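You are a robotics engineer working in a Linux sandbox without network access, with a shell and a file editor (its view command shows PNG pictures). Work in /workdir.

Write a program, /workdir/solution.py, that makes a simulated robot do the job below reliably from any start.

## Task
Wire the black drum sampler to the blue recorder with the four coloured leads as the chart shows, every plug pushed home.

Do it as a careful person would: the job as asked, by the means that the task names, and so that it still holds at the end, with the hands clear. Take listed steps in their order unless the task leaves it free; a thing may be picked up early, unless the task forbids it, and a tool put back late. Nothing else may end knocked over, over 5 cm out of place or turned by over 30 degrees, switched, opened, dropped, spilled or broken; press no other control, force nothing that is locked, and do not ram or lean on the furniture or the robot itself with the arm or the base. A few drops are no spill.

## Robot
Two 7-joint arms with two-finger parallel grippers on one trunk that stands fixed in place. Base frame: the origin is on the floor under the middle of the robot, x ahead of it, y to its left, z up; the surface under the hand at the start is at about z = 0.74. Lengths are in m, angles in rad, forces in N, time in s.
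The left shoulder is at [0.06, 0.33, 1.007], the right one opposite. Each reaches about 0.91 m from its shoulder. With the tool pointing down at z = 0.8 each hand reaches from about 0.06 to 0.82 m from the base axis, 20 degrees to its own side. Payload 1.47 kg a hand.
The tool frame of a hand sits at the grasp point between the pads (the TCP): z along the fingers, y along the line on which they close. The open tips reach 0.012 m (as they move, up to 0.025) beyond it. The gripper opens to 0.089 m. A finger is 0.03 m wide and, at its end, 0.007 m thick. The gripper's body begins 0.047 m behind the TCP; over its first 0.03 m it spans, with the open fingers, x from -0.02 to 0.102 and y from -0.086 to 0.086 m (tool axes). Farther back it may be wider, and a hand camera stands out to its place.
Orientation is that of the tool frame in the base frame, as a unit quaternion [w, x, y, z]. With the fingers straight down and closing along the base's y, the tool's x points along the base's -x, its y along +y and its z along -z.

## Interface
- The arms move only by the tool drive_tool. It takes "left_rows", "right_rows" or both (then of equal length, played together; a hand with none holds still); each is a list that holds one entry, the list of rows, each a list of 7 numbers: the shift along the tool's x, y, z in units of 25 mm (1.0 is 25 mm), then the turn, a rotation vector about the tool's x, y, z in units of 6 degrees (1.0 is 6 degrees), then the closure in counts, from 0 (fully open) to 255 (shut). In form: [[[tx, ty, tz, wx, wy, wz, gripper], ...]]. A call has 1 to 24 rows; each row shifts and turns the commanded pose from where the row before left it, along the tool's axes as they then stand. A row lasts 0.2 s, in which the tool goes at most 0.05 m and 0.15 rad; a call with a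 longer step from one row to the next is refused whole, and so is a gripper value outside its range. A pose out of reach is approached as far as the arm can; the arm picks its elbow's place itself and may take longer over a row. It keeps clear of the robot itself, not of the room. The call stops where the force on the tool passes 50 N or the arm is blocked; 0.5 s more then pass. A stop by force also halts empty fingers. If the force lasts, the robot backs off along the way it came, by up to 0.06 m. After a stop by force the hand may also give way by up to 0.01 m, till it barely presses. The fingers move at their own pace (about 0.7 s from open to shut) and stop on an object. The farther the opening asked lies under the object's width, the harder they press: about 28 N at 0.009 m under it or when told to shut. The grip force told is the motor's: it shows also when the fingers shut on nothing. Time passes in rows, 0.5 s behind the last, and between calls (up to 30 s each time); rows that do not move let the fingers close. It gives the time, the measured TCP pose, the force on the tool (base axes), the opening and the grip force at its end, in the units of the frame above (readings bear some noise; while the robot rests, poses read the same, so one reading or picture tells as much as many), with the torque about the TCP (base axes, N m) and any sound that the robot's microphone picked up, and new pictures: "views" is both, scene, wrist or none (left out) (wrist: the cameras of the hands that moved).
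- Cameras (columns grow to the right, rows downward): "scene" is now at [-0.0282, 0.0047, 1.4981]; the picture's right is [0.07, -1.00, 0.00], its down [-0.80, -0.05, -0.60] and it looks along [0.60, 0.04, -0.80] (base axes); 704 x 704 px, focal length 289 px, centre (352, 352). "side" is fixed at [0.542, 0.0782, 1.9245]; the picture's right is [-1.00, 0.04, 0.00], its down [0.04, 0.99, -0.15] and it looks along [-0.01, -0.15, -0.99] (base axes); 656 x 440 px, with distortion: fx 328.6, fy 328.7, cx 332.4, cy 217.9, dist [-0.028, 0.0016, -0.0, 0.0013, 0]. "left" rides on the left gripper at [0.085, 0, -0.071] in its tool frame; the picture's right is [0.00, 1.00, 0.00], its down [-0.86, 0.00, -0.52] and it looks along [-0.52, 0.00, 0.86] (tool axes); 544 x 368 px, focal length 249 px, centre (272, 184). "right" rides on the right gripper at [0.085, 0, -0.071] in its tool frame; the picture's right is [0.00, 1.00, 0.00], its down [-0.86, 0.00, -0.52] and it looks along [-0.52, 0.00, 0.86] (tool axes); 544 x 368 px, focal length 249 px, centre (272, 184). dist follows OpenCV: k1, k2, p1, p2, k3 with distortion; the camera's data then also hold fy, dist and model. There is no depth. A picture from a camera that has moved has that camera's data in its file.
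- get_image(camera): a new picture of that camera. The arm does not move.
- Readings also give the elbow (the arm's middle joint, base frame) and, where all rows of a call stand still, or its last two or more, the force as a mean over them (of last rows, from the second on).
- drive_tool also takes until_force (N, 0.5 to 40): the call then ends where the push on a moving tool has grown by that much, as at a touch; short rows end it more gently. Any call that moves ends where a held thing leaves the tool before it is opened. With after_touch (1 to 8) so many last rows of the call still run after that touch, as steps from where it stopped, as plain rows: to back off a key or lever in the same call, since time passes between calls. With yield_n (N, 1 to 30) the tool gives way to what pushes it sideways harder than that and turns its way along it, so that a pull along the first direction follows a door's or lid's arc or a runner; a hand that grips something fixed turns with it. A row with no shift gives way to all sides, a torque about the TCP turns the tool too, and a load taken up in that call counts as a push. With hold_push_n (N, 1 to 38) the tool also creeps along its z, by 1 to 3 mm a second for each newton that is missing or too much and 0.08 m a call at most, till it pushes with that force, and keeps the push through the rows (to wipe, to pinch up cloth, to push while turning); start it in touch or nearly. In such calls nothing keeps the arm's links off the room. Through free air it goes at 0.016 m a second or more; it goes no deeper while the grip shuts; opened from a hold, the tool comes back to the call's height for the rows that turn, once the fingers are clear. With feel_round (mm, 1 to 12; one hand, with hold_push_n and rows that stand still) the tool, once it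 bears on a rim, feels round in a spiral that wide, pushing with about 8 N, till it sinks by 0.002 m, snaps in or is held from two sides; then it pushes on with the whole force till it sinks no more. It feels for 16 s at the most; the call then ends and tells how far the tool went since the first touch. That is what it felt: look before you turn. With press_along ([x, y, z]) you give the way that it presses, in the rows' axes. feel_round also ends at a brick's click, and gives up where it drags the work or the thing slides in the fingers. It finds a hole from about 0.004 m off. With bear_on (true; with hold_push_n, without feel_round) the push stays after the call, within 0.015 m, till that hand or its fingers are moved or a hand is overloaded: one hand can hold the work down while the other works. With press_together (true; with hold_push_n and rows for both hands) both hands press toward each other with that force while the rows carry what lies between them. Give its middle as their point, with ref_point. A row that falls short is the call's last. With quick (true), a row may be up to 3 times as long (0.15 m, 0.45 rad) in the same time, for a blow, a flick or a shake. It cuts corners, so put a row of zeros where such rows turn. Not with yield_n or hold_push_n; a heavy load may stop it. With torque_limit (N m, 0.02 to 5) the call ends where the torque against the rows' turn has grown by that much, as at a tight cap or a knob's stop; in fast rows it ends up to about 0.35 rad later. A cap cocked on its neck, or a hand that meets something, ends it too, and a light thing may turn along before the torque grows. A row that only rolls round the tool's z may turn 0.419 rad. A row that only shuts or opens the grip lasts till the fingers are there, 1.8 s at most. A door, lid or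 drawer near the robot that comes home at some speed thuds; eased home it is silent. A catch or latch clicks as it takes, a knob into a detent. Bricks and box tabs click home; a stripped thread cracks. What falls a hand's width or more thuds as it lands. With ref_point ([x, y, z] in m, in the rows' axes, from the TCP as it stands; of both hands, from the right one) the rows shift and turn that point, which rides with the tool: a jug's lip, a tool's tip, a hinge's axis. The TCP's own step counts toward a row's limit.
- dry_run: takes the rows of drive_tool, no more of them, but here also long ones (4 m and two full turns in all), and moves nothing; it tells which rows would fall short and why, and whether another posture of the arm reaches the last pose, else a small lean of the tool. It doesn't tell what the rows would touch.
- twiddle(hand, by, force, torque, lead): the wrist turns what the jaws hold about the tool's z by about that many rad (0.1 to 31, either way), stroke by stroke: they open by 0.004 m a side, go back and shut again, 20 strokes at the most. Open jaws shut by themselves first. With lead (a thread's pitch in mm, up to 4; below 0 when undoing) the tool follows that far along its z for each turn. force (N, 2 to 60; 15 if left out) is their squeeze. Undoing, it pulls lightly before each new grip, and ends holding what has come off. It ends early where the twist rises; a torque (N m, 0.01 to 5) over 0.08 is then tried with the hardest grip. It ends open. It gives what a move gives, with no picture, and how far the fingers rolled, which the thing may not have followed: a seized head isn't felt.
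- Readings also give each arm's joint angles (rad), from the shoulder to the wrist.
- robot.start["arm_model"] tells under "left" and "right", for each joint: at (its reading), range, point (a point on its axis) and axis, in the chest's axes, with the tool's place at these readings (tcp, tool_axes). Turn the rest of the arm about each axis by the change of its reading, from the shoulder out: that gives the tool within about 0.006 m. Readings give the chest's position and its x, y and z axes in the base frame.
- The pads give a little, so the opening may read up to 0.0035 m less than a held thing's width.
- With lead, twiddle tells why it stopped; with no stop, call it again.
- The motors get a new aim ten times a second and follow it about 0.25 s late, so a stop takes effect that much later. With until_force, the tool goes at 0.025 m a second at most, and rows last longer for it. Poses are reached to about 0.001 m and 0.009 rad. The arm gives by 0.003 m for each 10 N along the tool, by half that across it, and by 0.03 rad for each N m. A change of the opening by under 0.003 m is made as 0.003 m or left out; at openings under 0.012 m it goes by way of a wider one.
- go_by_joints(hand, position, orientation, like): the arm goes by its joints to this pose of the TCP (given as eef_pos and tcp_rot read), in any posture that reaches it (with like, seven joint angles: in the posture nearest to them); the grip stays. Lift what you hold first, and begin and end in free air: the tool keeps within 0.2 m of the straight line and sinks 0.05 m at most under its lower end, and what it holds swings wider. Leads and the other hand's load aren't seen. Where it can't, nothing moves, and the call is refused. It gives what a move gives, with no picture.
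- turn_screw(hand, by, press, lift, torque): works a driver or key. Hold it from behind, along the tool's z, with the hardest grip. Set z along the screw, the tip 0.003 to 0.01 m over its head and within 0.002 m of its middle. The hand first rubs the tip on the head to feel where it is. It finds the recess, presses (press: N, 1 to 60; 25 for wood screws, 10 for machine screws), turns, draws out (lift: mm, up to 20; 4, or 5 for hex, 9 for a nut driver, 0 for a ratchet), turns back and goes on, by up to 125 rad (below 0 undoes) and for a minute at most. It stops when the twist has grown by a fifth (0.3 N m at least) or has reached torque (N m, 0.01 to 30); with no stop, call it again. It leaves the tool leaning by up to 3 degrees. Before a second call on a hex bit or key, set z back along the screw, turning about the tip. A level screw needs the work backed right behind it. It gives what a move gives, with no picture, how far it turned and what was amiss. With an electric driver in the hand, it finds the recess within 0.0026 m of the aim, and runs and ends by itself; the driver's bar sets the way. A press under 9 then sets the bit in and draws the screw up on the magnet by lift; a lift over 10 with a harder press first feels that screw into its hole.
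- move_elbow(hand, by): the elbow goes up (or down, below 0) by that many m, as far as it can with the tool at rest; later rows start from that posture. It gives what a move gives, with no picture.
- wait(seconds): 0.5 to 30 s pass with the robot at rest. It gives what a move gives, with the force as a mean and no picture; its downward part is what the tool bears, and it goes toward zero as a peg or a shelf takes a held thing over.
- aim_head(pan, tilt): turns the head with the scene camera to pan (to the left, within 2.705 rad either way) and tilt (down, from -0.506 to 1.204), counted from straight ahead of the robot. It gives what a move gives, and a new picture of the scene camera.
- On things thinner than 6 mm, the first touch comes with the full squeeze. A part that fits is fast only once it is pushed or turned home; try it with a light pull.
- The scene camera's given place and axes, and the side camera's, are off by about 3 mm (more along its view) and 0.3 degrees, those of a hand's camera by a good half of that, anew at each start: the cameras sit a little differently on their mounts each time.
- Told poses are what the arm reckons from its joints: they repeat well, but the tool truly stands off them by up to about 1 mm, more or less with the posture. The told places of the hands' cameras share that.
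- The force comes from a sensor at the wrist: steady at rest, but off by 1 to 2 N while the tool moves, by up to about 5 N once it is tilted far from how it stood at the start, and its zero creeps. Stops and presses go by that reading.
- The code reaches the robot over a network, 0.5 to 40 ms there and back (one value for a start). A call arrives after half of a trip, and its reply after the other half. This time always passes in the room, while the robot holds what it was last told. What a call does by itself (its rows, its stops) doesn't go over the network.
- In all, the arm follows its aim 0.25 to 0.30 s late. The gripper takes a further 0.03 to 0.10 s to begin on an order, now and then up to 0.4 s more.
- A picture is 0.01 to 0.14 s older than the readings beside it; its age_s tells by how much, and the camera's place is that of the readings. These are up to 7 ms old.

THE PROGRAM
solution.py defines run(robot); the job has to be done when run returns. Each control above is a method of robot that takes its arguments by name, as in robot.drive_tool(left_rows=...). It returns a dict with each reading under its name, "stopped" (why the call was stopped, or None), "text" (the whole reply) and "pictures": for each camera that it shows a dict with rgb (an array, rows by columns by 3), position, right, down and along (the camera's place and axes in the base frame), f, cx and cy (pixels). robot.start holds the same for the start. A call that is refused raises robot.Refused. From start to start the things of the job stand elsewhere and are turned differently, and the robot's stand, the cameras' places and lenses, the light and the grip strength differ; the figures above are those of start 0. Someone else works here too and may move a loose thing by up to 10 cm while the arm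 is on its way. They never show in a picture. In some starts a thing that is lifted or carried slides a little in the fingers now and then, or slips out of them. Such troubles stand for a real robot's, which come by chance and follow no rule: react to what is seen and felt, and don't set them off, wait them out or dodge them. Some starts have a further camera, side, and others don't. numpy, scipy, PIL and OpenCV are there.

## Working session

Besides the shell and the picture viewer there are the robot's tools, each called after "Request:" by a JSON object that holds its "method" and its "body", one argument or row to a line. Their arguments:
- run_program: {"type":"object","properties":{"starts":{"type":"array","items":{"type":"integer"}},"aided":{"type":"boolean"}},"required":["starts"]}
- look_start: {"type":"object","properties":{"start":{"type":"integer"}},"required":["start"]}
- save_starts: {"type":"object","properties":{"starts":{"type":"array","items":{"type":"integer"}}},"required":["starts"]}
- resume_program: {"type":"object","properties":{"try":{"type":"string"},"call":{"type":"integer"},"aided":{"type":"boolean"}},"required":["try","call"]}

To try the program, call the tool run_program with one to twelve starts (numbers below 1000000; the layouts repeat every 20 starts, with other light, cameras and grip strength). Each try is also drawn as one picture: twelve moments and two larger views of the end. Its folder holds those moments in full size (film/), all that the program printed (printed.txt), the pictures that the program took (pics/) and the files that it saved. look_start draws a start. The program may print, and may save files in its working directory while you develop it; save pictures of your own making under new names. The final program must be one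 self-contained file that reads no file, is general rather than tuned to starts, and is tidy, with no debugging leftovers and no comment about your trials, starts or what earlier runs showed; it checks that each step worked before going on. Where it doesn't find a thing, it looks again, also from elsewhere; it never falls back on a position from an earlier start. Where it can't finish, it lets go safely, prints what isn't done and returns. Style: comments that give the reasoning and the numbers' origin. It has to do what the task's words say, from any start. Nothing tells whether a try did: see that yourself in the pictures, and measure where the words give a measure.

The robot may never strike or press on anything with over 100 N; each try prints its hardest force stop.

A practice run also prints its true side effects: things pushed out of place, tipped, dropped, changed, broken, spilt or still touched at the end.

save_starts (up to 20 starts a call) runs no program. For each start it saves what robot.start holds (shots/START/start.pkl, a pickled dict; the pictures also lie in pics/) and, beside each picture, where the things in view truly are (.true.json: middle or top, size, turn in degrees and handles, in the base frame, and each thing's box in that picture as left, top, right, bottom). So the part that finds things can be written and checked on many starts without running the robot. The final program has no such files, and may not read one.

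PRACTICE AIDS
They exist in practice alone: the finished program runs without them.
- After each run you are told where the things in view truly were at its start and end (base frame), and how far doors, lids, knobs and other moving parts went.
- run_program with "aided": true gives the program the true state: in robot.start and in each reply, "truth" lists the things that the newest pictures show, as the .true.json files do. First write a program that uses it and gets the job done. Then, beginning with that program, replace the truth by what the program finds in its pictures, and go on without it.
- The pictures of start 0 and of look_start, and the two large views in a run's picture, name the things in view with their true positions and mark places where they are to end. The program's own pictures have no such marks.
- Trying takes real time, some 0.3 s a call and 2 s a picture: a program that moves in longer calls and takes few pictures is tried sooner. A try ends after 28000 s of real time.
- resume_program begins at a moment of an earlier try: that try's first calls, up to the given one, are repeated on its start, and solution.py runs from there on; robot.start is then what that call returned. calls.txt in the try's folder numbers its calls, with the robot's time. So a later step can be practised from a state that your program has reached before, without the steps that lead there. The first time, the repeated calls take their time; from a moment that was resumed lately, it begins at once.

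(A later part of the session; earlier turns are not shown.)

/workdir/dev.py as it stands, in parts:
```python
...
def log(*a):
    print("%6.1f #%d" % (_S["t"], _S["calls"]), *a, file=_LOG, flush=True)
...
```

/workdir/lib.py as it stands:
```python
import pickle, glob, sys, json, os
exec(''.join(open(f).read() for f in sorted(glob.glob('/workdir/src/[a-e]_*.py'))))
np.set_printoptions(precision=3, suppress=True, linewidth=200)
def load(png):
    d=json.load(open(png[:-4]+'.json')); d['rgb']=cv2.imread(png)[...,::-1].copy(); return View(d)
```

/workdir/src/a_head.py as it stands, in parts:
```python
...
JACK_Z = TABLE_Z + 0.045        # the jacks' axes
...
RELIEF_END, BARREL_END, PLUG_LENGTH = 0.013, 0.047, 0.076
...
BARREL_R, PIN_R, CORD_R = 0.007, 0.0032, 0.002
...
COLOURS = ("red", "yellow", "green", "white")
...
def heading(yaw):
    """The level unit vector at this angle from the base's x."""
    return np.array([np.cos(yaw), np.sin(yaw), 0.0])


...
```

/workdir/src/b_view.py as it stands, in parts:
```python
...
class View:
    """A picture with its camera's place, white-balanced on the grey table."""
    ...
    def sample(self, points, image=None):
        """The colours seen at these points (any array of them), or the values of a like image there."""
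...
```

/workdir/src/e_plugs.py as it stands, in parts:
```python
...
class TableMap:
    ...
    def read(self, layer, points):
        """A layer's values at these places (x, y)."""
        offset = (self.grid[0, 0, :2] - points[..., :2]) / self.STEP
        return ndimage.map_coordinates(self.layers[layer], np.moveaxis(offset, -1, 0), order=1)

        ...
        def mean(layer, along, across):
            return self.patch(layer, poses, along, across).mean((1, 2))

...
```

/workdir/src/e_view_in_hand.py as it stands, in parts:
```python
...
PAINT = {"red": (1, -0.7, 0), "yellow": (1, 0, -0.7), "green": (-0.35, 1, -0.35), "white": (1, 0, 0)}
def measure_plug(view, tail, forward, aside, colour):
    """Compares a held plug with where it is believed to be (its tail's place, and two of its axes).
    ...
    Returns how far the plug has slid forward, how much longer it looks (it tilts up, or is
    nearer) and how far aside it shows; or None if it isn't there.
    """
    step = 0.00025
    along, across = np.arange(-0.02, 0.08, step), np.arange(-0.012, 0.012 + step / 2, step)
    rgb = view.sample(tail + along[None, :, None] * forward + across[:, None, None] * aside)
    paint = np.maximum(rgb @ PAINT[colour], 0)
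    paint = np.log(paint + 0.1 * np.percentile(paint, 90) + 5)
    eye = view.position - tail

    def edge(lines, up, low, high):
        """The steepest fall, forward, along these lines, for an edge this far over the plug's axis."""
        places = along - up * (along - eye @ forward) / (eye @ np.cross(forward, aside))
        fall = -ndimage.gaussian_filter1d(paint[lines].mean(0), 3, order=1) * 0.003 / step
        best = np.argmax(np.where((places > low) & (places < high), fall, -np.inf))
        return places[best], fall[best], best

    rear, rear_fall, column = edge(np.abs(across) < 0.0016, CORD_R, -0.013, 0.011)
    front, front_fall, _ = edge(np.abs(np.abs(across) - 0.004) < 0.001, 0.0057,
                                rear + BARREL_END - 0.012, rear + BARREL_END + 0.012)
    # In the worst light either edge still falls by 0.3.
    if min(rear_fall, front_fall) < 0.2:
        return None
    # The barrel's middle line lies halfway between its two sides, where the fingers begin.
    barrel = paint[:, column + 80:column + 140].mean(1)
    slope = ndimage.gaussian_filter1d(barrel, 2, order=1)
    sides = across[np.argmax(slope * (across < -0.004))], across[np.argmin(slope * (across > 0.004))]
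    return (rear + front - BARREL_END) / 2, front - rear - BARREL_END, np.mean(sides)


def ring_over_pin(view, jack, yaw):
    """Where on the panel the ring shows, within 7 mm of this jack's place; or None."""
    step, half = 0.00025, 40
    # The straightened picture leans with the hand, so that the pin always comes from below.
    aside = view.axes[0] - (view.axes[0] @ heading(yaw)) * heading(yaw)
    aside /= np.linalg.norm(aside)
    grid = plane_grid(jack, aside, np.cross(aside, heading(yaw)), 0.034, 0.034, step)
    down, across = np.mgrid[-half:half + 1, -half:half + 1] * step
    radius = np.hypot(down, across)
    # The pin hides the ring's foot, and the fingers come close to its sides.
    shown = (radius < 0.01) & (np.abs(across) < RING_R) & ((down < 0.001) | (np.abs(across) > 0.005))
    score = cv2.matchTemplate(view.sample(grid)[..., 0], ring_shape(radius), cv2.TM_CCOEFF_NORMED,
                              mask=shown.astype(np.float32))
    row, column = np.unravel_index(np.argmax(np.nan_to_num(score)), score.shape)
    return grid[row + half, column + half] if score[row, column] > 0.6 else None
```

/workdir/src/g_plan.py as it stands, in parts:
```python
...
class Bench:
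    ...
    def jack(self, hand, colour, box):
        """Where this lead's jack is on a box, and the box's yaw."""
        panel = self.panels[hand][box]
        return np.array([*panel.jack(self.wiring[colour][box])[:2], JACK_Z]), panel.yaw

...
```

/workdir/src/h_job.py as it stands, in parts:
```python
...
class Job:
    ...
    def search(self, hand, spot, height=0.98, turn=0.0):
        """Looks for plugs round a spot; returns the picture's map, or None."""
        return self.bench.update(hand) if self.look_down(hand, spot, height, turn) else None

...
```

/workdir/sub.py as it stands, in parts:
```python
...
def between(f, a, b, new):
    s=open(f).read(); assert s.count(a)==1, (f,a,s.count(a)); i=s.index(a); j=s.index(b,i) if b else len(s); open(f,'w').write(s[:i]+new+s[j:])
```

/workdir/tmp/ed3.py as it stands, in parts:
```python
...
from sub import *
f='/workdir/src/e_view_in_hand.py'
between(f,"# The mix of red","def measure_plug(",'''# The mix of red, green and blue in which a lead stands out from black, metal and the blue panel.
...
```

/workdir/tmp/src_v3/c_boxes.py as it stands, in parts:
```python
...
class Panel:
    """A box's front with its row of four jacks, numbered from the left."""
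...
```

View /workdir/tmp/m.png

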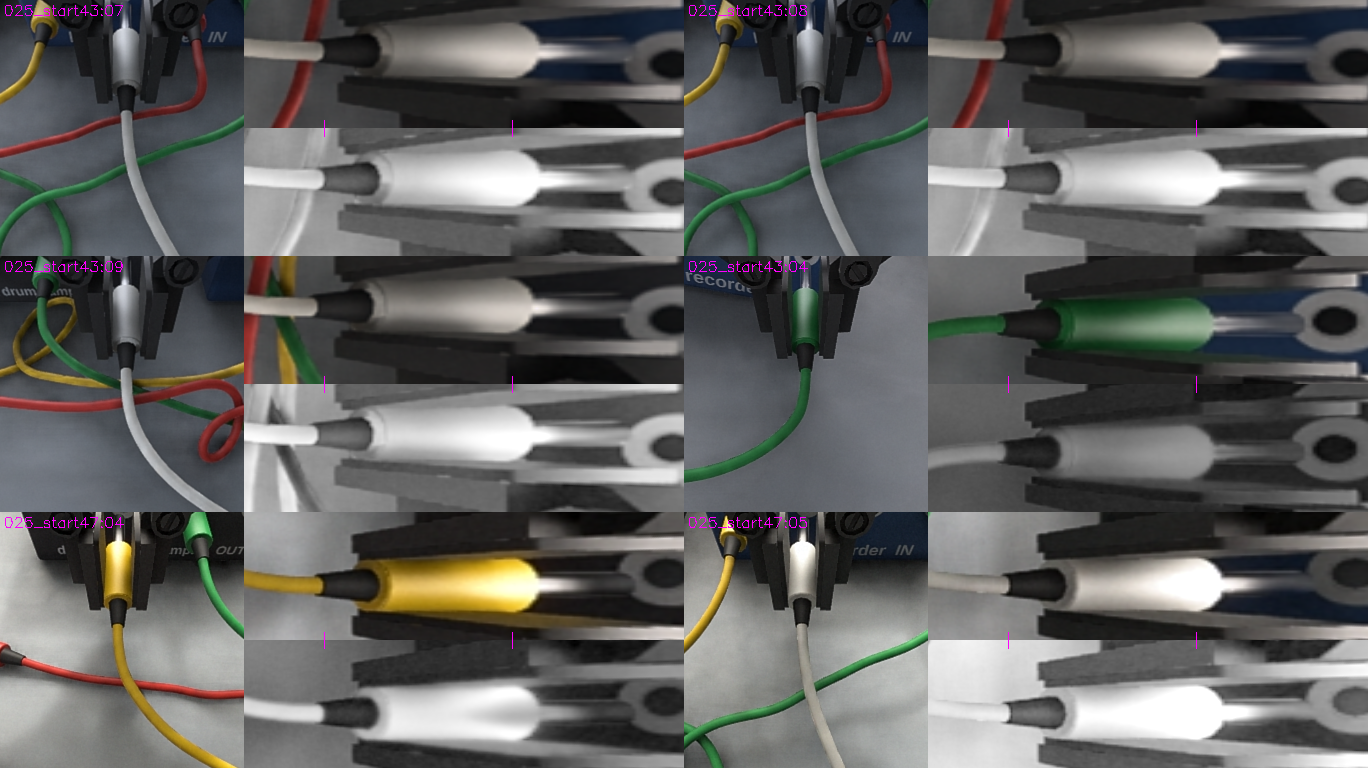

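```bash
cd /workdir && cat pic.py; python3 pic.py runs/025_start43 tmp/m.png 2 1.2 503.3 528.5 549.5 575.4; cat t_inhand.py
```

```text
"""pic.py run out cols scale t1 t2 ... : montage of the program's pictures nearest to these times (a-b for all in a range)"""
import sys, glob, os, re, numpy as np, cv2
run, out, cols, sc = sys.argv[1], sys.argv[2], int(sys.argv[3]), float(sys.argv[4])
calls = [l.split() for l in open(f'runs/{run}/calls.txt')]
shots = [(int(c[0]), float(c[1])) for c in calls if c[3] in ('get_image', 'aim_head')]
files = sorted((f for f in glob.glob(f'runs/{run}/pics/*.png') if not os.path.basename(f).startswith('000_')), key=lambda f: int(os.path.basename(f).split('_')[0]))
assert len(files) == len(shots), (len(files), len(shots))
sel = []
for a in sys.argv[5:]:
    if '-' in a:
        lo, hi = map(float, a.split('-')); sel += [i for i, s in enumerate(shots) if lo <= s[1] <= hi]
    else: sel.append(int(np.argmin([abs(s[1] - float(a)) for s in shots])))
ims = []
for i in sel:
    im = cv2.imread(files[i])
    if im.shape[:2] == (368, 544): im = im[::-1, ::-1].copy()
    im = cv2.resize(im, None, fx=sc, fy=sc, interpolation=cv2.INTER_CUBIC if sc > 1 else cv2.INTER_AREA)
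    cv2.putText(im, '%.0fs #%d %s' % (shots[i][1], shots[i][0], os.path.basename(files[i])[:-4]), (5, 18), 0, .55, (255, 0, 255), 2); ims.append(im)
H = max(i.shape[0] for i in ims); W = max(i.shape[1] for i in ims)
ims = [cv2.copyMakeBorder(i, 0, H - i.shape[0], 0, W - i.shape[1], 0) for i in ims]
while len(ims) % cols: ims.append(ims[0] * 0)
cv2.imwrite(out, np.vstack([np.hstack(ims[i:i + cols]) for i in range(0, len(ims), cols)]))
from lib import *
D=[]
for f in sorted(glob.glob('runs/0*/rec*_ready.pkl')):
    if int(f[5:8])<14: continue
    d=pickle.load(open(f,'rb')); d['f']=f; D.append(d)
def test(mp,gain=1):
    out=[]
    for d in D:
        pic=dict(d['pic']); pic['rgb']=(pic['rgb']*float(gain)).clip(0,255).astype(np.uint8)
        v=View(pic); p,R=d['pose']; aside=R[:,1]; fw=R@[-np.cos(d['pitch']),0,np.sin(d['pitch'])]
        tail=p+R@d['point']-0.024*fw
        r=mp(v,tail,fw,aside,d['colour']); t=d['true']
        true=np.nan if t is None else (np.array(t['centre'])-(tail+0.038*fw))@fw*1000
        out.append((COLOURS.index(d['colour']),true,*(np.array(r)*1000 if r is not None else [np.nan]*3)))
    return np.array(out)
def show(name,E):
    for i,c in enumerate(COLOURS):
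        e=E[E[:,0]==i]; ok=np.isfinite(e[:,2]); s=(e[:,2]-e[:,1]); s=s[np.isfinite(s)]
        print('%-8s %-6s n %d none %d | slide-true %.1f±%.1f | stretch %.1f±%.1f [%.1f %.1f] | aside ±%.1f'%(name,c,len(e),(~ok).sum(),s.mean(),s.std(),e[ok,3].mean(),e[ok,3].std(),e[ok,3].min(),e[ok,3].max(),e[ok,4].std()))
if __name__=='__main__':
    for g in map(float,sys.argv[1:]): show('g%.1f'%g,test(measure_plug,g))Traceback (most recent call last):
  File "/workdir/pic.py", line 4, in <module>
    calls = [l.split() for l in open(f'runs/{run}/calls.txt')]
                                ~~~~^^^^^^^^^^^^^^^^^^^^^^^^^
FileNotFoundError: [Errno 2] No such file or directory: 'runs/runs/025_start43/calls.txt'
```

```bash
cd /workdir && python3 pic.py 025_start43 tmp/m.png 2 1.2 503.3 528.5 549.5 575.4; OMP_NUM_THREADS=1 python3 t_inhand.py 1
```

```text
g1.0     red    n 77 none 0 | slide-true 0.4±1.2 | stretch 0.3±1.1 [-2.3 3.0] | aside ±1.3
g1.0     yellow n 81 none 0 | slide-true -1.6±1.9 | stretch 0.1±1.6 [-3.1 5.4] | aside ±1.5
g1.0     green  n 93 none 0 | slide-true -0.2±1.6 | stretch 0.1±1.1 [-2.9 2.6] | aside ±1.2
g1.0     white  n 79 none 2 | slide-true -1.6±2.1 | stretch 0.1±1.7 [-3.4 7.7] | aside ±1.5
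```

View /workdir/tmp/m.png

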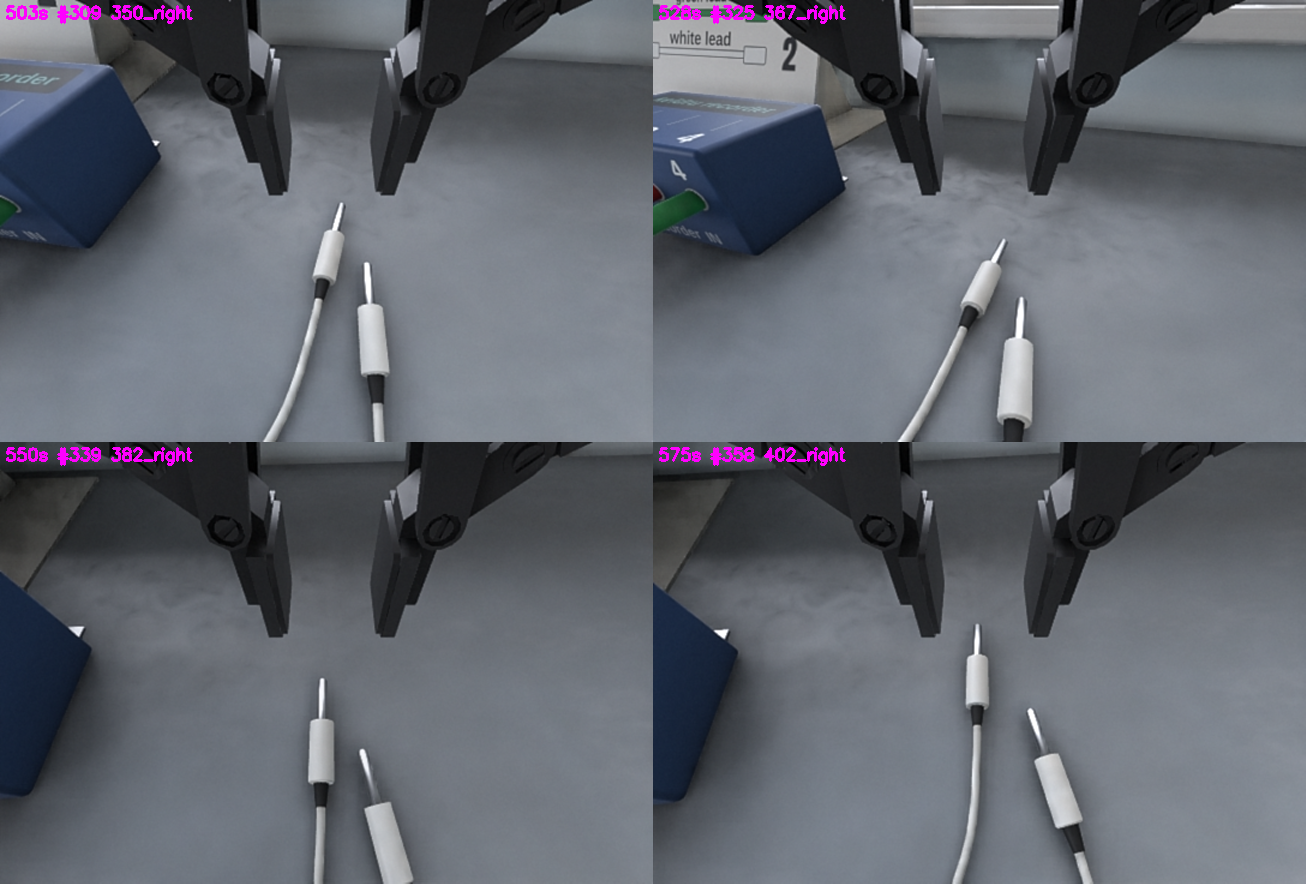

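```bash
cd /workdir && cp -r src tmp/src_v4 && cat sub.py && python3 - <<'E'
from sub import *
between('src/e_view_in_hand.py','    eye = view.position - tail\n','def ring_over_pin', '''    eye = view.position - tail

    # The barrel's middle line lies halfway between its two sides.  This stretch shows barrel even
    # if the plug has slid by 0.01.
    slope = ndimage.gaussian_filter1d(paint[:, (along > 0.023) & (along < 0.037)].mean(1), 2, order=1)
    paired = np.abs(across[None] - across[:, None] - 2 * BARREL_R) < 0.0016
    sides = np.unravel_index(np.argmax(np.where(paired, slope[:, None] - slope[None], -np.inf)), paired.shape)
    offset = across[list(sides)].mean()

    def edge(lines, up, low, high):
        """The steepest fall, forward, along these lines, for an edge this far over the plug's axis."""
        places = along - up * (along - eye @ forward) / (eye @ np.cross(forward, aside))
        fall = -ndimage.gaussian_filter1d(paint[lines].mean(0), 3, order=1) * 0.003 / step
        best = np.argmax(np.where((places > low) & (places < high), fall, -np.inf))
        return places[best], fall[best]

    # The barrel's front is taken on both sides of the pin.
    rear, rear_fall = edge(np.abs(across - offset) < 0.0016, CORD_R, -0.013, 0.011)
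    front, front_fall = edge(np.abs(np.abs(across - offset) - 0.004) < 0.001, 0.0057,
                             rear + BARREL_END - 0.012, rear + BARREL_END + 0.012)
    # In the worst light either edge still falls by 0.3.
    if min(rear_fall, front_fall) < 0.2:
        return None
    return (rear + front - BARREL_END) / 2, front - rear - BARREL_END, offset


''')
E
sed -n 1,50p src/e_view_in_hand.py; head -5 lib.py; OMP_NUM_THREADS=1 python3 t_inhand.py 1
```

```text
def sub(f, a, b):
    s=open(f).read(); assert s.count(a)==1, (f, a, s.count(a)); open(f,'w').write(s.replace(a,b))
def between(f, a, b, new):
    s=open(f).read(); assert s.count(a)==1, (f,a,s.count(a)); i=s.index(a); j=s.index(b,i) if b else len(s); open(f,'w').write(s[:i]+new+s[j:])
# ---------------------------------------------------------------------------------------------
# A plug in the fingers, and the jack before it

# The mix of red, green and blue in which a lead stands out from black, metal and the blue panel.
# It leaves some weight to white, for the glare on a barrel.
PAINT = {"red": (1, -0.7, 0), "yellow": (1, 0, -0.7), "green": (-0.35, 1, -0.35), "white": (1, 0, 0)}


def measure_plug(view, tail, forward, aside, colour):
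    """Compares a held plug with where it is believed to be (its tail's place, and two of its axes).

    Goes by the two sharpest edges: where the cord meets the relief, and the barrel's front.
    Returns how far the plug has slid forward, how much longer it looks (it tilts up, or is
    nearer) and how far aside it shows; or None if it isn't there.
    """
    step = 0.00025
    along, across = np.arange(-0.02, 0.08, step), np.arange(-0.012, 0.012 + step / 2, step)
    rgb = view.sample(tail + along[None, :, None] * forward + across[:, None, None] * aside)
    paint = np.maximum(rgb @ PAINT[colour], 0)
    paint = np.log(paint + 0.1 * np.percentile(paint, 90) + 5)
    eye = view.position - tail

    # The barrel's middle line lies halfway between its two sides.  This stretch shows barrel even
    # if the plug has slid by 0.01.
    slope = ndimage.gaussian_filter1d(paint[:, (along > 0.023) & (along < 0.037)].mean(1), 2, order=1)
    paired = np.abs(across[None] - across[:, None] - 2 * BARREL_R) < 0.0016
    sides = np.unravel_index(np.argmax(np.where(paired, slope[:, None] - slope[None], -np.inf)), paired.shape)
    offset = across[list(sides)].mean()

    def edge(lines, up, low, high):
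        """The steepest fall, forward, along these lines, for an edge this far over the plug's axis."""
        places = along - up * (along - eye @ forward) / (eye @ np.cross(forward, aside))
        fall = -ndimage.gaussian_filter1d(paint[lines].mean(0), 3, order=1) * 0.003 / step
        best = np.argmax(np.where((places > low) & (places < high), fall, -np.inf))
        return places[best], fall[best]

    # The barrel's front is taken on both sides of the pin.
    rear, rear_fall = edge(np.abs(across - offset) < 0.0016, CORD_R, -0.013, 0.011)
    front, front_fall = edge(np.abs(np.abs(across - offset) - 0.004) < 0.001, 0.0057,
                             rear + BARREL_END - 0.012, rear + BARREL_END + 0.012)
    # In the worst light either edge still falls by 0.3.
    if min(rear_fall, front_fall) < 0.2:
        return None
    return (rear + front - BARREL_END) / 2, front - rear - BARREL_END, offset


def ring_over_pin(view, jack, yaw):
    """Where on the panel the ring shows, within 7 mm of this jack's place; or None."""
    step, half = 0.00025, 40
    # The straightened picture leans with the hand, so that the pin always comes from below.
import pickle, glob, sys, json, os
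exec(''.join(open(f).read() for f in sorted(glob.glob('/workdir/src/[a-e]_*.py'))))
np.set_printoptions(precision=3, suppress=True, linewidth=200)
def load(png):
    d=json.load(open(png[:-4]+'.json')); d['rgb']=cv2.imread(png)[...,::-1].copy(); return View(d)
g1.0     red    n 77 none 0 | slide-true 0.5±1.2 | stretch 0.3±1.2 [-2.8 3.2] | aside ±1.3
g1.0     yellow n 81 none 0 | slide-true -1.6±1.7 | stretch 0.1±1.3 [-2.9 4.2] | aside ±1.5
g1.0     green  n 93 none 0 | slide-true -0.1±1.6 | stretch 0.0±1.1 [-3.2 2.6] | aside ±1.2
g1.0     white  n 79 none 0 | slide-true -1.5±1.8 | stretch 0.2±1.2 [-3.2 3.9] | aside ±1.6
```

```bash
cd /workdir && cat > tmp/t_insp.py <<'E'
import sys; sys.path.insert(0,'/workdir')
from lib import *
import re
G={}; exec(''.join(open(f).read() for f in sorted(glob.glob('/workdir/tmp/src_v4/[a-e]_*.py'))),G)
for run in sorted(glob.glob('runs/025_*')):
    st=pickle.load(open(sorted(glob.glob(run+'/state*.pkl'))[-1],'rb'))
    files = sorted((f for f in glob.glob(f'{run}/pics/*.png') if not os.path.basename(f).startswith('000_')), key=lambda f: int(os.path.basename(f).split('_')[0]))
    line=run[-7:]
    for hand,box in (('left','sampler'),('right','recorder')):
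        f=[f for f in files if hand in f][-1]; v=load(f); P=Panel(*st['panels'][hand][box])
        for mp in (G['measure_plug'],measure_plug):
            o=[]
            for c in COLOURS:
                j=np.array([*P.jack(st['wiring'][c][box])[:2],JACK_Z])
                s=mp(v,j-BARREL_END*heading(P.yaw),heading(P.yaw),heading(P.yaw+np.pi/2),c)
                o.append(np.nan if s is None else (abs(s[1])/2-s[0])*1000)
            line+=' | '+' '.join('%4.1f'%x for x in o)
    print(line)
d=[]
for f in sorted(glob.glob('runs/02*/rec*_ready.pkl')):
    r=pickle.load(open(f,'rb')); v=View(r['pic']); p,R=r['pose']; fw=R@[-np.cos(r['pitch']),0,np.sin(r['pitch'])]; tail=p+R@r['point']-0.024*fw
    a,b=(mp(v,tail,fw,R[:,1],r['colour']) for mp in (G['measure_plug'],measure_plug))
    if a and b:
        d.append((np.array(b)-a)*1000)
        if abs(d[-1][2])>0.7: print(f,r['colour'],np.array(a)*1000,np.array(b)*1000)
d=np.array(d); print(len(d),d.mean(0),d.std(0))
E
OMP_NUM_THREADS=1 python3 tmp/t_insp.py
```

```text
start40 | -0.6 -0.6 -0.8 -1.3 | -0.6 -0.6 -0.8 -1.3 |  1.5  1.8  1.8 -0.0 |  1.5  1.8  1.8 -0.0
start42 |  2.1  2.3  2.3  1.2 |  2.3  2.3  2.1  1.2 | -0.3 -0.1 -0.1 -0.1 | -0.3 -0.1 -0.3 -0.1
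start43 | -0.3  0.6 -0.0 -0.0 | -0.3  0.6 -0.0 -0.0 | -2.1 -1.8 -2.1 -1.8 | -2.1 -1.8 -2.1 -1.8
start44 | -0.8 -1.1 -1.3 -1.7 | -0.8 -1.1 -1.3 -1.7 | -1.5 -1.0 -1.5 -1.5 | -1.5 -1.0 -1.5 -1.5
start47 | -0.1  0.4  0.2  1.0 | -0.1  0.2  0.2  0.7 | -0.6 -0.1 -0.6 -0.3 | -0.6 -0.1 -0.6 -0.3
start48 | -1.6 -1.8 -1.8 -1.6 | -1.6 -1.8 -1.8 -1.6 | -2.0 -1.8 -2.0 -1.8 | -2.0 -1.8 -2.0 -1.8
start50 | -2.3 -2.0 -2.3 -2.0 | -2.3 -2.0 -2.7 -2.3 | -3.7 -3.2 -2.9 -3.2 | -3.7 -3.4 -2.9 -3.2
start52 | -1.9 -2.6 -2.0 -2.2 | -2.0 -2.7 -2.0 -2.2 |  3.6  3.6  3.3  3.8 |  3.3  3.6  2.8  3.8
start53 | -2.3 -2.5 -2.5 -2.7 | -2.5 -2.5 -2.5 -2.7 | -2.5 -1.8 -2.3 -2.3 | -2.3 -2.0 -2.3 -2.3
start55 | -1.8 -2.1 -1.8 -2.1 | -1.8 -2.1 -1.8 -2.1 | -1.3 -0.8 -1.5 -1.3 | -1.3 -0.8 -1.5 -1.3
start58 | -0.6 -0.6 -1.5 -1.5 | -0.6 -0.6 -0.8 -1.5 | -0.0  2.1  2.3  2.3 | -0.0  2.1  2.1 -0.0
start59 | -0.4 -0.4 -1.0 -0.4 | -0.4 -0.4 -1.0 -1.0 | -1.0 -0.5 -1.0 -0.8 | -1.0 -0.8 -1.0 -0.8
runs/020_start21/rec05_ready.pkl red [-1.684 -0.136  1.75 ] [-1.567  0.098  2.5  ]
runs/020_start21/rec08_ready.pkl white [-3.321 -0.405 -2.25 ] [-3.667 -1.585 -1.5  ]
runs/020_start24/rec11_ready.pkl yellow [-1.375 -0.452  1.   ] [-1.375 -0.452 -0.125]
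runs/020_start24/rec12_ready.pkl yellow [-1.42  -0.982  1.   ] [-1.42  -0.982 -0.25 ]
runs/020_start24/rec14_ready.pkl white [-3.663 -0.126  1.   ] [-3.663 -0.126 -0.125]
runs/020_start25/rec05_ready.pkl white [-2.172  1.788  0.875] [-2.172  1.788 -0.25 ]
runs/020_start26/rec04_ready.pkl yellow [-0.151  0.973 -1.75 ] [-0.034  1.207 -0.875]
runs/020_start26/rec06_ready.pkl red [-1.434 -0.135  2.   ] [-1.551 -0.369  2.75 ]
runs/020_start26/rec07_ready.pkl white [ 0.317  2.871 -1.375] [ 0.434  3.105 -0.5  ]
runs/020_start26/rec08_ready.pkl white [-2.804  1.059 -1.5  ] [-2.687  1.293 -0.75 ]
runs/020_start29/rec01_ready.pkl yellow [-2.103 -1.404 -1.625] [-1.987 -1.17  -0.5  ]
runs/020_start29/rec02_ready.pkl yellow [-2.068 -0.882 -1.75 ] [-2.068 -0.882 -0.75 ]
runs/020_start29/rec06_ready.pkl white [-4.95 -1.26 -1.75] [-4.833 -1.026 -0.75 ]
runs/020_start31/rec06_ready.pkl white [-2.778  0.607  0.   ] [-2.895  0.373 -1.125]
runs/020_start32/rec08_ready.pkl yellow [-1.209 -3.078 -2.75 ] [-0.391 -1.44  -1.5  ]
runs/020_start34/rec01_ready.pkl green [-3.257 -2.257 -0.625] [-3.141 -2.026  0.25 ]
runs/020_start34/rec02_ready.pkl green [-2.518 -1.796 -1.   ] [-2.279 -1.807 -1.75 ]
runs/020_start34/rec03_ready.pkl yellow [-0.866 -0.453  0.625] [-0.866 -0.453 -0.125]
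runs/020_start34/rec05_ready.pkl white [-2.39  -0.106  0.375] [-2.39  -0.106 -0.5  ]
runs/020_start34/rec06_ready.pkl white [-1.793 -0.383  0.25 ] [-1.793 -0.383 -0.75 ]
runs/020_start34/rec07_ready.pkl red [-2.25  -1.764 -1.125] [-2.25  -1.764 -0.125]
runs/020_start34/rec08_ready.pkl red [-2.743 -1.768 -0.875] [-2.743 -1.768  0.125]
runs/020_start35/rec08_ready.pkl white [-1.227  1.736 -1.125] [-1.11   1.969 -2.   ]
runs/020_start36/rec02_ready.pkl yellow [ 9.526 -1.16   1.5  ] [ 9.643 -0.926  2.25 ]
runs/020_start36/rec03_ready.pkl yellow [ 8.134 -0.561  1.75 ] [ 8.373 -0.571  2.5  ]
runs/020_start36/rec09_ready.pkl white [-3.123 -1.059  1.125] [-3.006 -0.825  2.25 ]
runs/020_start39/rec02_ready.pkl green [ 0.944  2.648 -0.25 ] [ 0.944  2.648 -1.375]
runs/020_start39/rec04_ready.pkl white [-2.782 -0.853 -0.375] [-2.904 -0.608 -1.25 ]
runs/020_start39/rec06_ready.pkl red [0.943 2.648 0.125] [0.821 2.893 1.   ]
runs/020_start39/rec07_ready.pkl red [1.51  2.351 0.   ] [1.505 2.829 1.25 ]
runs/025_start40/rec07_ready.pkl white [-3.223 -1.759 -0.875] [-3.223 -1.759  0.375]
runs/025_start42/rec01_ready.pkl yellow [-4.188 -1.12   3.   ] [-3.371  0.027  2.   ]
runs/025_start42/rec03_ready.pkl green [-4.657 -2.555 -1.625] [-4.652 -3.033 -0.875]
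runs/025_start42/rec06_ready.pkl white [-2.241  0.762  1.375] [-2.587 -0.419  2.75 ]
runs/025_start42/rec08_ready.pkl red [-3.883 -2.034 -2.375] [-3.883 -2.034 -0.75 ]
runs/025_start44/rec05_ready.pkl yellow [ 0.406  1.153 -0.875] [ 0.406  1.153 -0.125]
runs/025_start44/rec07_ready.pkl white [-1.058  0.696 -0.875] [-1.18  0.94 -1.75]
runs/025_start44/rec08_ready.pkl white [-1.042  1.203 -1.125] [-1.042  1.203 -0.125]
runs/025_start48/rec03_ready.pkl white [-0.795  0.704  1.25 ] [-0.795  0.704 -0.125]
runs/025_start48/rec05_ready.pkl green [-1.823  0.574  0.75 ] [-1.823  0.574  1.5  ]
runs/025_start48/rec06_ready.pkl green [-3.124 -0.086  0.75 ] [-3.124 -0.086  1.625]
runs/025_start48/rec07_ready.pkl yellow [-0.43   0.459  1.5  ] [-0.313  0.693  0.25 ]
runs/025_start50/rec07_ready.pkl white [-1.601  0.468  1.875] [-1.145  1.381  0.875]
runs/025_start53/rec08_ready.pkl white [-1.613 -1.413  2.375] [-0.555  0.214  3.125]
runs/025_start58/rec05_ready.pkl red [-2.306 -0.036  0.75 ] [-2.07  -0.05  -0.625]
runs/025_start58/rec07_ready.pkl white [-4.141 -0.146 -0.125] [-4.37  -0.603 -1.125]
runs/025_start59/rec03_ready.pkl yellow [-0.195  0.444  2.375] [-0.073  0.199  0.875]
runs/025_start59/rec04_ready.pkl yellow [-1.496  0.264  2.25 ] [-1.73  -0.204  1.   ]
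runs/025_start59/rec05_ready.pkl white [-2.221 -1.633  2.25 ] [-1.046  0.229  0.875]
runs/025_start59/rec06_ready.pkl white [-1.762  0.738  2.125] [-1.874  0.026  0.75 ]
206 [ 0.041 -0.035  0.067] [0.376 0.868 0.562]
```

```bash
cd /workdir && cat > tmp/t_off.py <<'E'
import sys; sys.path.insert(0,'/workdir')
from lib import *
import re, collections
G={}; exec(''.join(open(f).read() for f in sorted(glob.glob('/workdir/tmp/src_v4/[a-e]_*.py'))),G)
D=[]
for run in sorted(glob.glob('runs/02[05]_*')+glob.glob('runs/01[6-9]_*')):
    if not os.path.exists(run+'/log.txt'): continue
    hands=[];h=None
    for l in open(run+'/log.txt'):
        m=re.search(r'Insertion.* (left|right) at',l)
        if m: h=m.group(1)
        if '   aim ' in l: hands.append(h)
    fs=sorted(glob.glob(run+'/rec*_ready.pkl'))
    if len(fs)!=len(hands): continue
    for f,h in zip(fs,hands):
        r=pickle.load(open(f,'rb')); v=View(r['pic']); p,R=r['pose']; fw=R@[-np.cos(r['pitch']),0,np.sin(r['pitch'])]; tail=p+R@r['point']-0.024*fw
        D.append(((run,h),v,tail,fw,R[:,1],r['colour']))
def score(name,fn):
    g=collections.defaultdict(list)
    for k,*a in D:
        o=fn(*a)
        if o is not None: g[k].append(o*1000)
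    e=np.concatenate([np.array(v)-np.median(v) for v in g.values() if len(v)>2])
    print(name,len(e),'std %.2f p95 %.2f max %.2f'%(e.std(),np.percentile(np.abs(e),95),np.abs(e).max()))
score('old',lambda *a:(G['measure_plug'](*a) or [None]*3)[2])
score('new',lambda *a:(measure_plug(*a) or [None]*3)[2])
def off(lo,hi,w,tol,sig=2,floor=0.1):
    def fn(view,tail,forward,aside,colour):
        step = 0.00025
        along, across = np.arange(-0.02, 0.08, step), np.arange(-0.013, 0.013 + step / 2, step)
        rgb = view.sample(tail + along[None, :, None] * forward + across[:, None, None] * aside)
        paint = np.maximum(rgb @ PAINT[colour], 0)
        paint = np.log(paint + floor * np.percentile(paint, 90) + 5)
        slope = ndimage.gaussian_filter1d(paint[:, (along > lo) & (along < hi)].mean(1), sig, order=1)
        paired = np.abs(across[None] - across[:, None] - w) < tol
        sides = np.unravel_index(np.argmax(np.where(paired, slope[:, None] - slope[None], -np.inf)), paired.shape)
        return across[list(sides)].mean()
    return fn
for lo,hi in ((0.023,0.037),(0.018,0.03),(0.016,0.026),(0.03,0.045),(0.018,0.045)):
    for w,tol in ((0.014,0.0016),(0.015,0.0016),(0.015,0.003),(0.016,0.002)):
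        score(str((lo,hi,w,tol)),off(lo,hi,w,tol))
E
OMP_NUM_THREADS=1 python3 tmp/t_off.py
```

```text
old 256 std 0.35 p95 0.83 max 1.38
new 258 std 0.53 p95 1.26 max 2.31
(0.023, 0.037, 0.014, 0.0016) 258 std 0.54 p95 1.20 max 2.31
(0.023, 0.037, 0.015, 0.0016) 258 std 0.40 p95 0.88 max 1.75
(0.023, 0.037, 0.015, 0.003) 258 std 0.39 p95 0.88 max 1.38
(0.023, 0.037, 0.016, 0.002) 258 std 0.39 p95 0.88 max 1.75
(0.018, 0.03, 0.014, 0.0016) 258 std 0.27 p95 0.63 max 0.94
(0.018, 0.03, 0.015, 0.0016) 258 std 0.27 p95 0.63 max 0.94
(0.018, 0.03, 0.015, 0.003) 258 std 0.27 p95 0.63 max 0.94
(0.018, 0.03, 0.016, 0.002) 258 std 0.25 p95 0.56 max 1.31
(0.016, 0.026, 0.014, 0.0016) 258 std 0.21 p95 0.44 max 0.75
(0.016, 0.026, 0.015, 0.0016) 258 std 0.21 p95 0.44 max 0.81
(0.016, 0.026, 0.015, 0.003) 258 std 0.21 p95 0.44 max 0.88
(0.016, 0.026, 0.016, 0.002) 258 std 0.20 p95 0.44 max 0.75
(0.03, 0.045, 0.014, 0.0016) 258 std 0.60 p95 1.32 max 2.81
(0.03, 0.045, 0.015, 0.0016) 258 std 0.71 p95 1.77 max 2.81
(0.03, 0.045, 0.015, 0.003) 258 std 0.62 p95 1.26 max 2.81
(0.03, 0.045, 0.016, 0.002) 258 std 0.65 p95 1.41 max 2.81
(0.018, 0.045, 0.014, 0.0016) 258 std 0.33 p95 0.69 max 2.19
(0.018, 0.045, 0.015, 0.0016) 258 std 0.33 p95 0.76 max 1.38
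(0.018, 0.045, 0.015, 0.003) 258 std 0.31 p95 0.69 max 1.38
(0.018, 0.045, 0.016, 0.002) 258 std 0.40 p95 0.79 max 2.13
```

```bash
cd /workdir && python3 - <<'E'
from sub import *
between('src/e_view_in_hand.py','    eye = view.position - tail\n','def ring_over_pin', '''    eye = view.position - tail

    def middle(low, high):
        """Halfway between the barrel's two sides, over this stretch."""
        slope = ndimage.gaussian_filter1d(paint[:, (along > low) & (along < high)].mean(1), 2, order=1)
        paired = np.abs(across[None] - across[:, None] - 2 * BARREL_R) < 0.0016
        sides = np.argmax(np.where(paired, slope[:, None] - slope[None], -np.inf))
        return across[list(np.unravel_index(sides, paired.shape))].mean()

    def edge(lines, up, low, high):
        """The steepest fall, forward, along these lines, for an edge this far over the plug's axis."""
        places = along - up * (along - eye @ forward) / (eye @ np.cross(forward, aside))
        fall = -ndimage.gaussian_filter1d(paint[lines].mean(0), 3, order=1) * 0.003 / step
        best = np.argmax(np.where((places > low) & (places < high), fall, -np.inf))
        return places[best], fall[best]

    # The cord is met on the plug's middle line, the barrel's front on both sides of the pin.
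    off_middle = np.abs(across - middle(0.018, 0.045))
    rear, rear_fall = edge(off_middle < 0.0016, CORD_R, -0.013, 0.011)
    front, front_fall = edge(np.abs(off_middle - 0.004) < 0.001, 0.0057,
                             rear + BARREL_END - 0.012, rear + BARREL_END + 0.012)
    # In the worst light either edge still falls by 0.3.
    if min(rear_fall, front_fall) < 0.2:
        return None
    # The sides are sharpest at the barrel's rear, which is nearest to the camera and free of glare.
    return (rear + front - BARREL_END) / 2, front - rear - BARREL_END, middle(rear + 0.018, rear + 0.028)


''')
E
sed -i '/^for lo,hi in/,$d' tmp/t_off.py; OMP_NUM_THREADS=1 python3 tmp/t_off.py; OMP_NUM_THREADS=1 python3 t_inhand.py 0.6 1 1.5;  OMP_NUM_THREADS=1 python3 tmp/t_insp.py | head -12
```

```text
old 256 std 0.35 p95 0.83 max 1.38
new 258 std 0.24 p95 0.56 max 0.88
g0.6     red    n 77 none 0 | slide-true 0.5±1.2 | stretch 0.2±1.1 [-2.6 3.0] | aside ±1.3
g0.6     yellow n 81 none 0 | slide-true -1.5±1.7 | stretch 0.1±1.3 [-2.9 4.0] | aside ±1.6
g0.6     green  n 93 none 0 | slide-true -0.1±1.6 | stretch 0.0±1.1 [-3.4 2.6] | aside ±1.2
g0.6     white  n 79 none 0 | slide-true -1.4±1.8 | stretch 0.2±1.2 [-3.2 3.6] | aside ±1.6
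g1.0     red    n 77 none 0 | slide-true 0.5±1.2 | stretch 0.2±1.1 [-2.3 2.7] | aside ±1.3
g1.0     yellow n 81 none 0 | slide-true -1.5±1.7 | stretch 0.1±1.3 [-2.9 4.2] | aside ±1.6
g1.0     green  n 93 none 0 | slide-true -0.1±1.6 | stretch 0.0±1.1 [-3.2 2.4] | aside ±1.2
g1.0     white  n 79 none 0 | slide-true -1.4±1.7 | stretch 0.2±1.2 [-3.2 3.6] | aside ±1.6
g1.5     red    n 77 none 0 | slide-true 0.7±1.2 | stretch 0.5±1.2 [-2.1 3.0] | aside ±1.3
g1.5     yellow n 81 none 0 | slide-true -1.3±1.7 | stretch 0.3±1.3 [-2.7 4.9] | aside ±1.6
g1.5     green  n 93 none 0 | slide-true -0.0±1.6 | stretch 0.1±1.1 [-3.0 2.4] | aside ±1.2
g1.5     white  n 79 none 0 | slide-true -1.3±1.8 | stretch 0.3±1.2 [-3.4 3.6] | aside ±1.6
start40 | -0.6 -0.6 -0.8 -1.3 | -0.6 -0.6 -0.8 -1.3 |  1.5  1.8  1.8 -0.0 |  1.5  1.8  1.8 -0.0
start42 |  2.1  2.3  2.3  1.2 |  2.3  2.3  2.1  1.2 | -0.3 -0.1 -0.1 -0.1 | -0.3 -0.1 -0.3 -0.1
start43 | -0.3  0.6 -0.0 -0.0 | -0.3  0.6 -0.0 -0.0 | -2.1 -1.8 -2.1 -1.8 | -2.1 -1.8 -2.1 -1.8
start44 | -0.8 -1.1 -1.3 -1.7 | -1.1 -1.1 -1.3 -1.7 | -1.5 -1.0 -1.5 -1.5 | -1.5 -1.0 -1.5 -1.5
start47 | -0.1  0.4  0.2  1.0 | -0.1  0.2  0.2  0.7 | -0.6 -0.1 -0.6 -0.3 | -0.6 -0.1 -0.6 -0.3
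start48 | -1.6 -1.8 -1.8 -1.6 | -1.6 -1.8 -1.8 -1.6 | -2.0 -1.8 -2.0 -1.8 | -2.0 -1.8 -2.0 -1.8
start50 | -2.3 -2.0 -2.3 -2.0 | -2.3 -2.0 -2.7 -2.3 | -3.7 -3.2 -2.9 -3.2 | -3.7 -3.4 -2.9 -3.2
start52 | -1.9 -2.6 -2.0 -2.2 | -2.0 -2.7 -2.0 -2.2 |  3.6  3.6  3.3  3.8 |  3.6  3.8  2.8  3.8
start53 | -2.3 -2.5 -2.5 -2.7 | -2.5 -2.5 -2.5 -2.7 | -2.5 -1.8 -2.3 -2.3 | -2.3 -2.0 -2.3 -2.3
start55 | -1.8 -2.1 -1.8 -2.1 | -1.8 -2.1 -1.8 -2.1 | -1.3 -0.8 -1.5 -1.3 | -1.3 -0.8 -1.5 -1.3
start58 | -0.6 -0.6 -1.5 -1.5 | -0.6 -0.6 -1.5 -1.5 | -0.0  2.1  2.3  2.3 | -0.0  2.1  2.1 -0.0
start59 | -0.4 -0.4 -1.0 -0.4 | -0.4 -0.4 -1.0 -1.0 | -1.0 -0.5 -1.0 -0.8 | -1.0 -0.8 -1.0 -0.8
```

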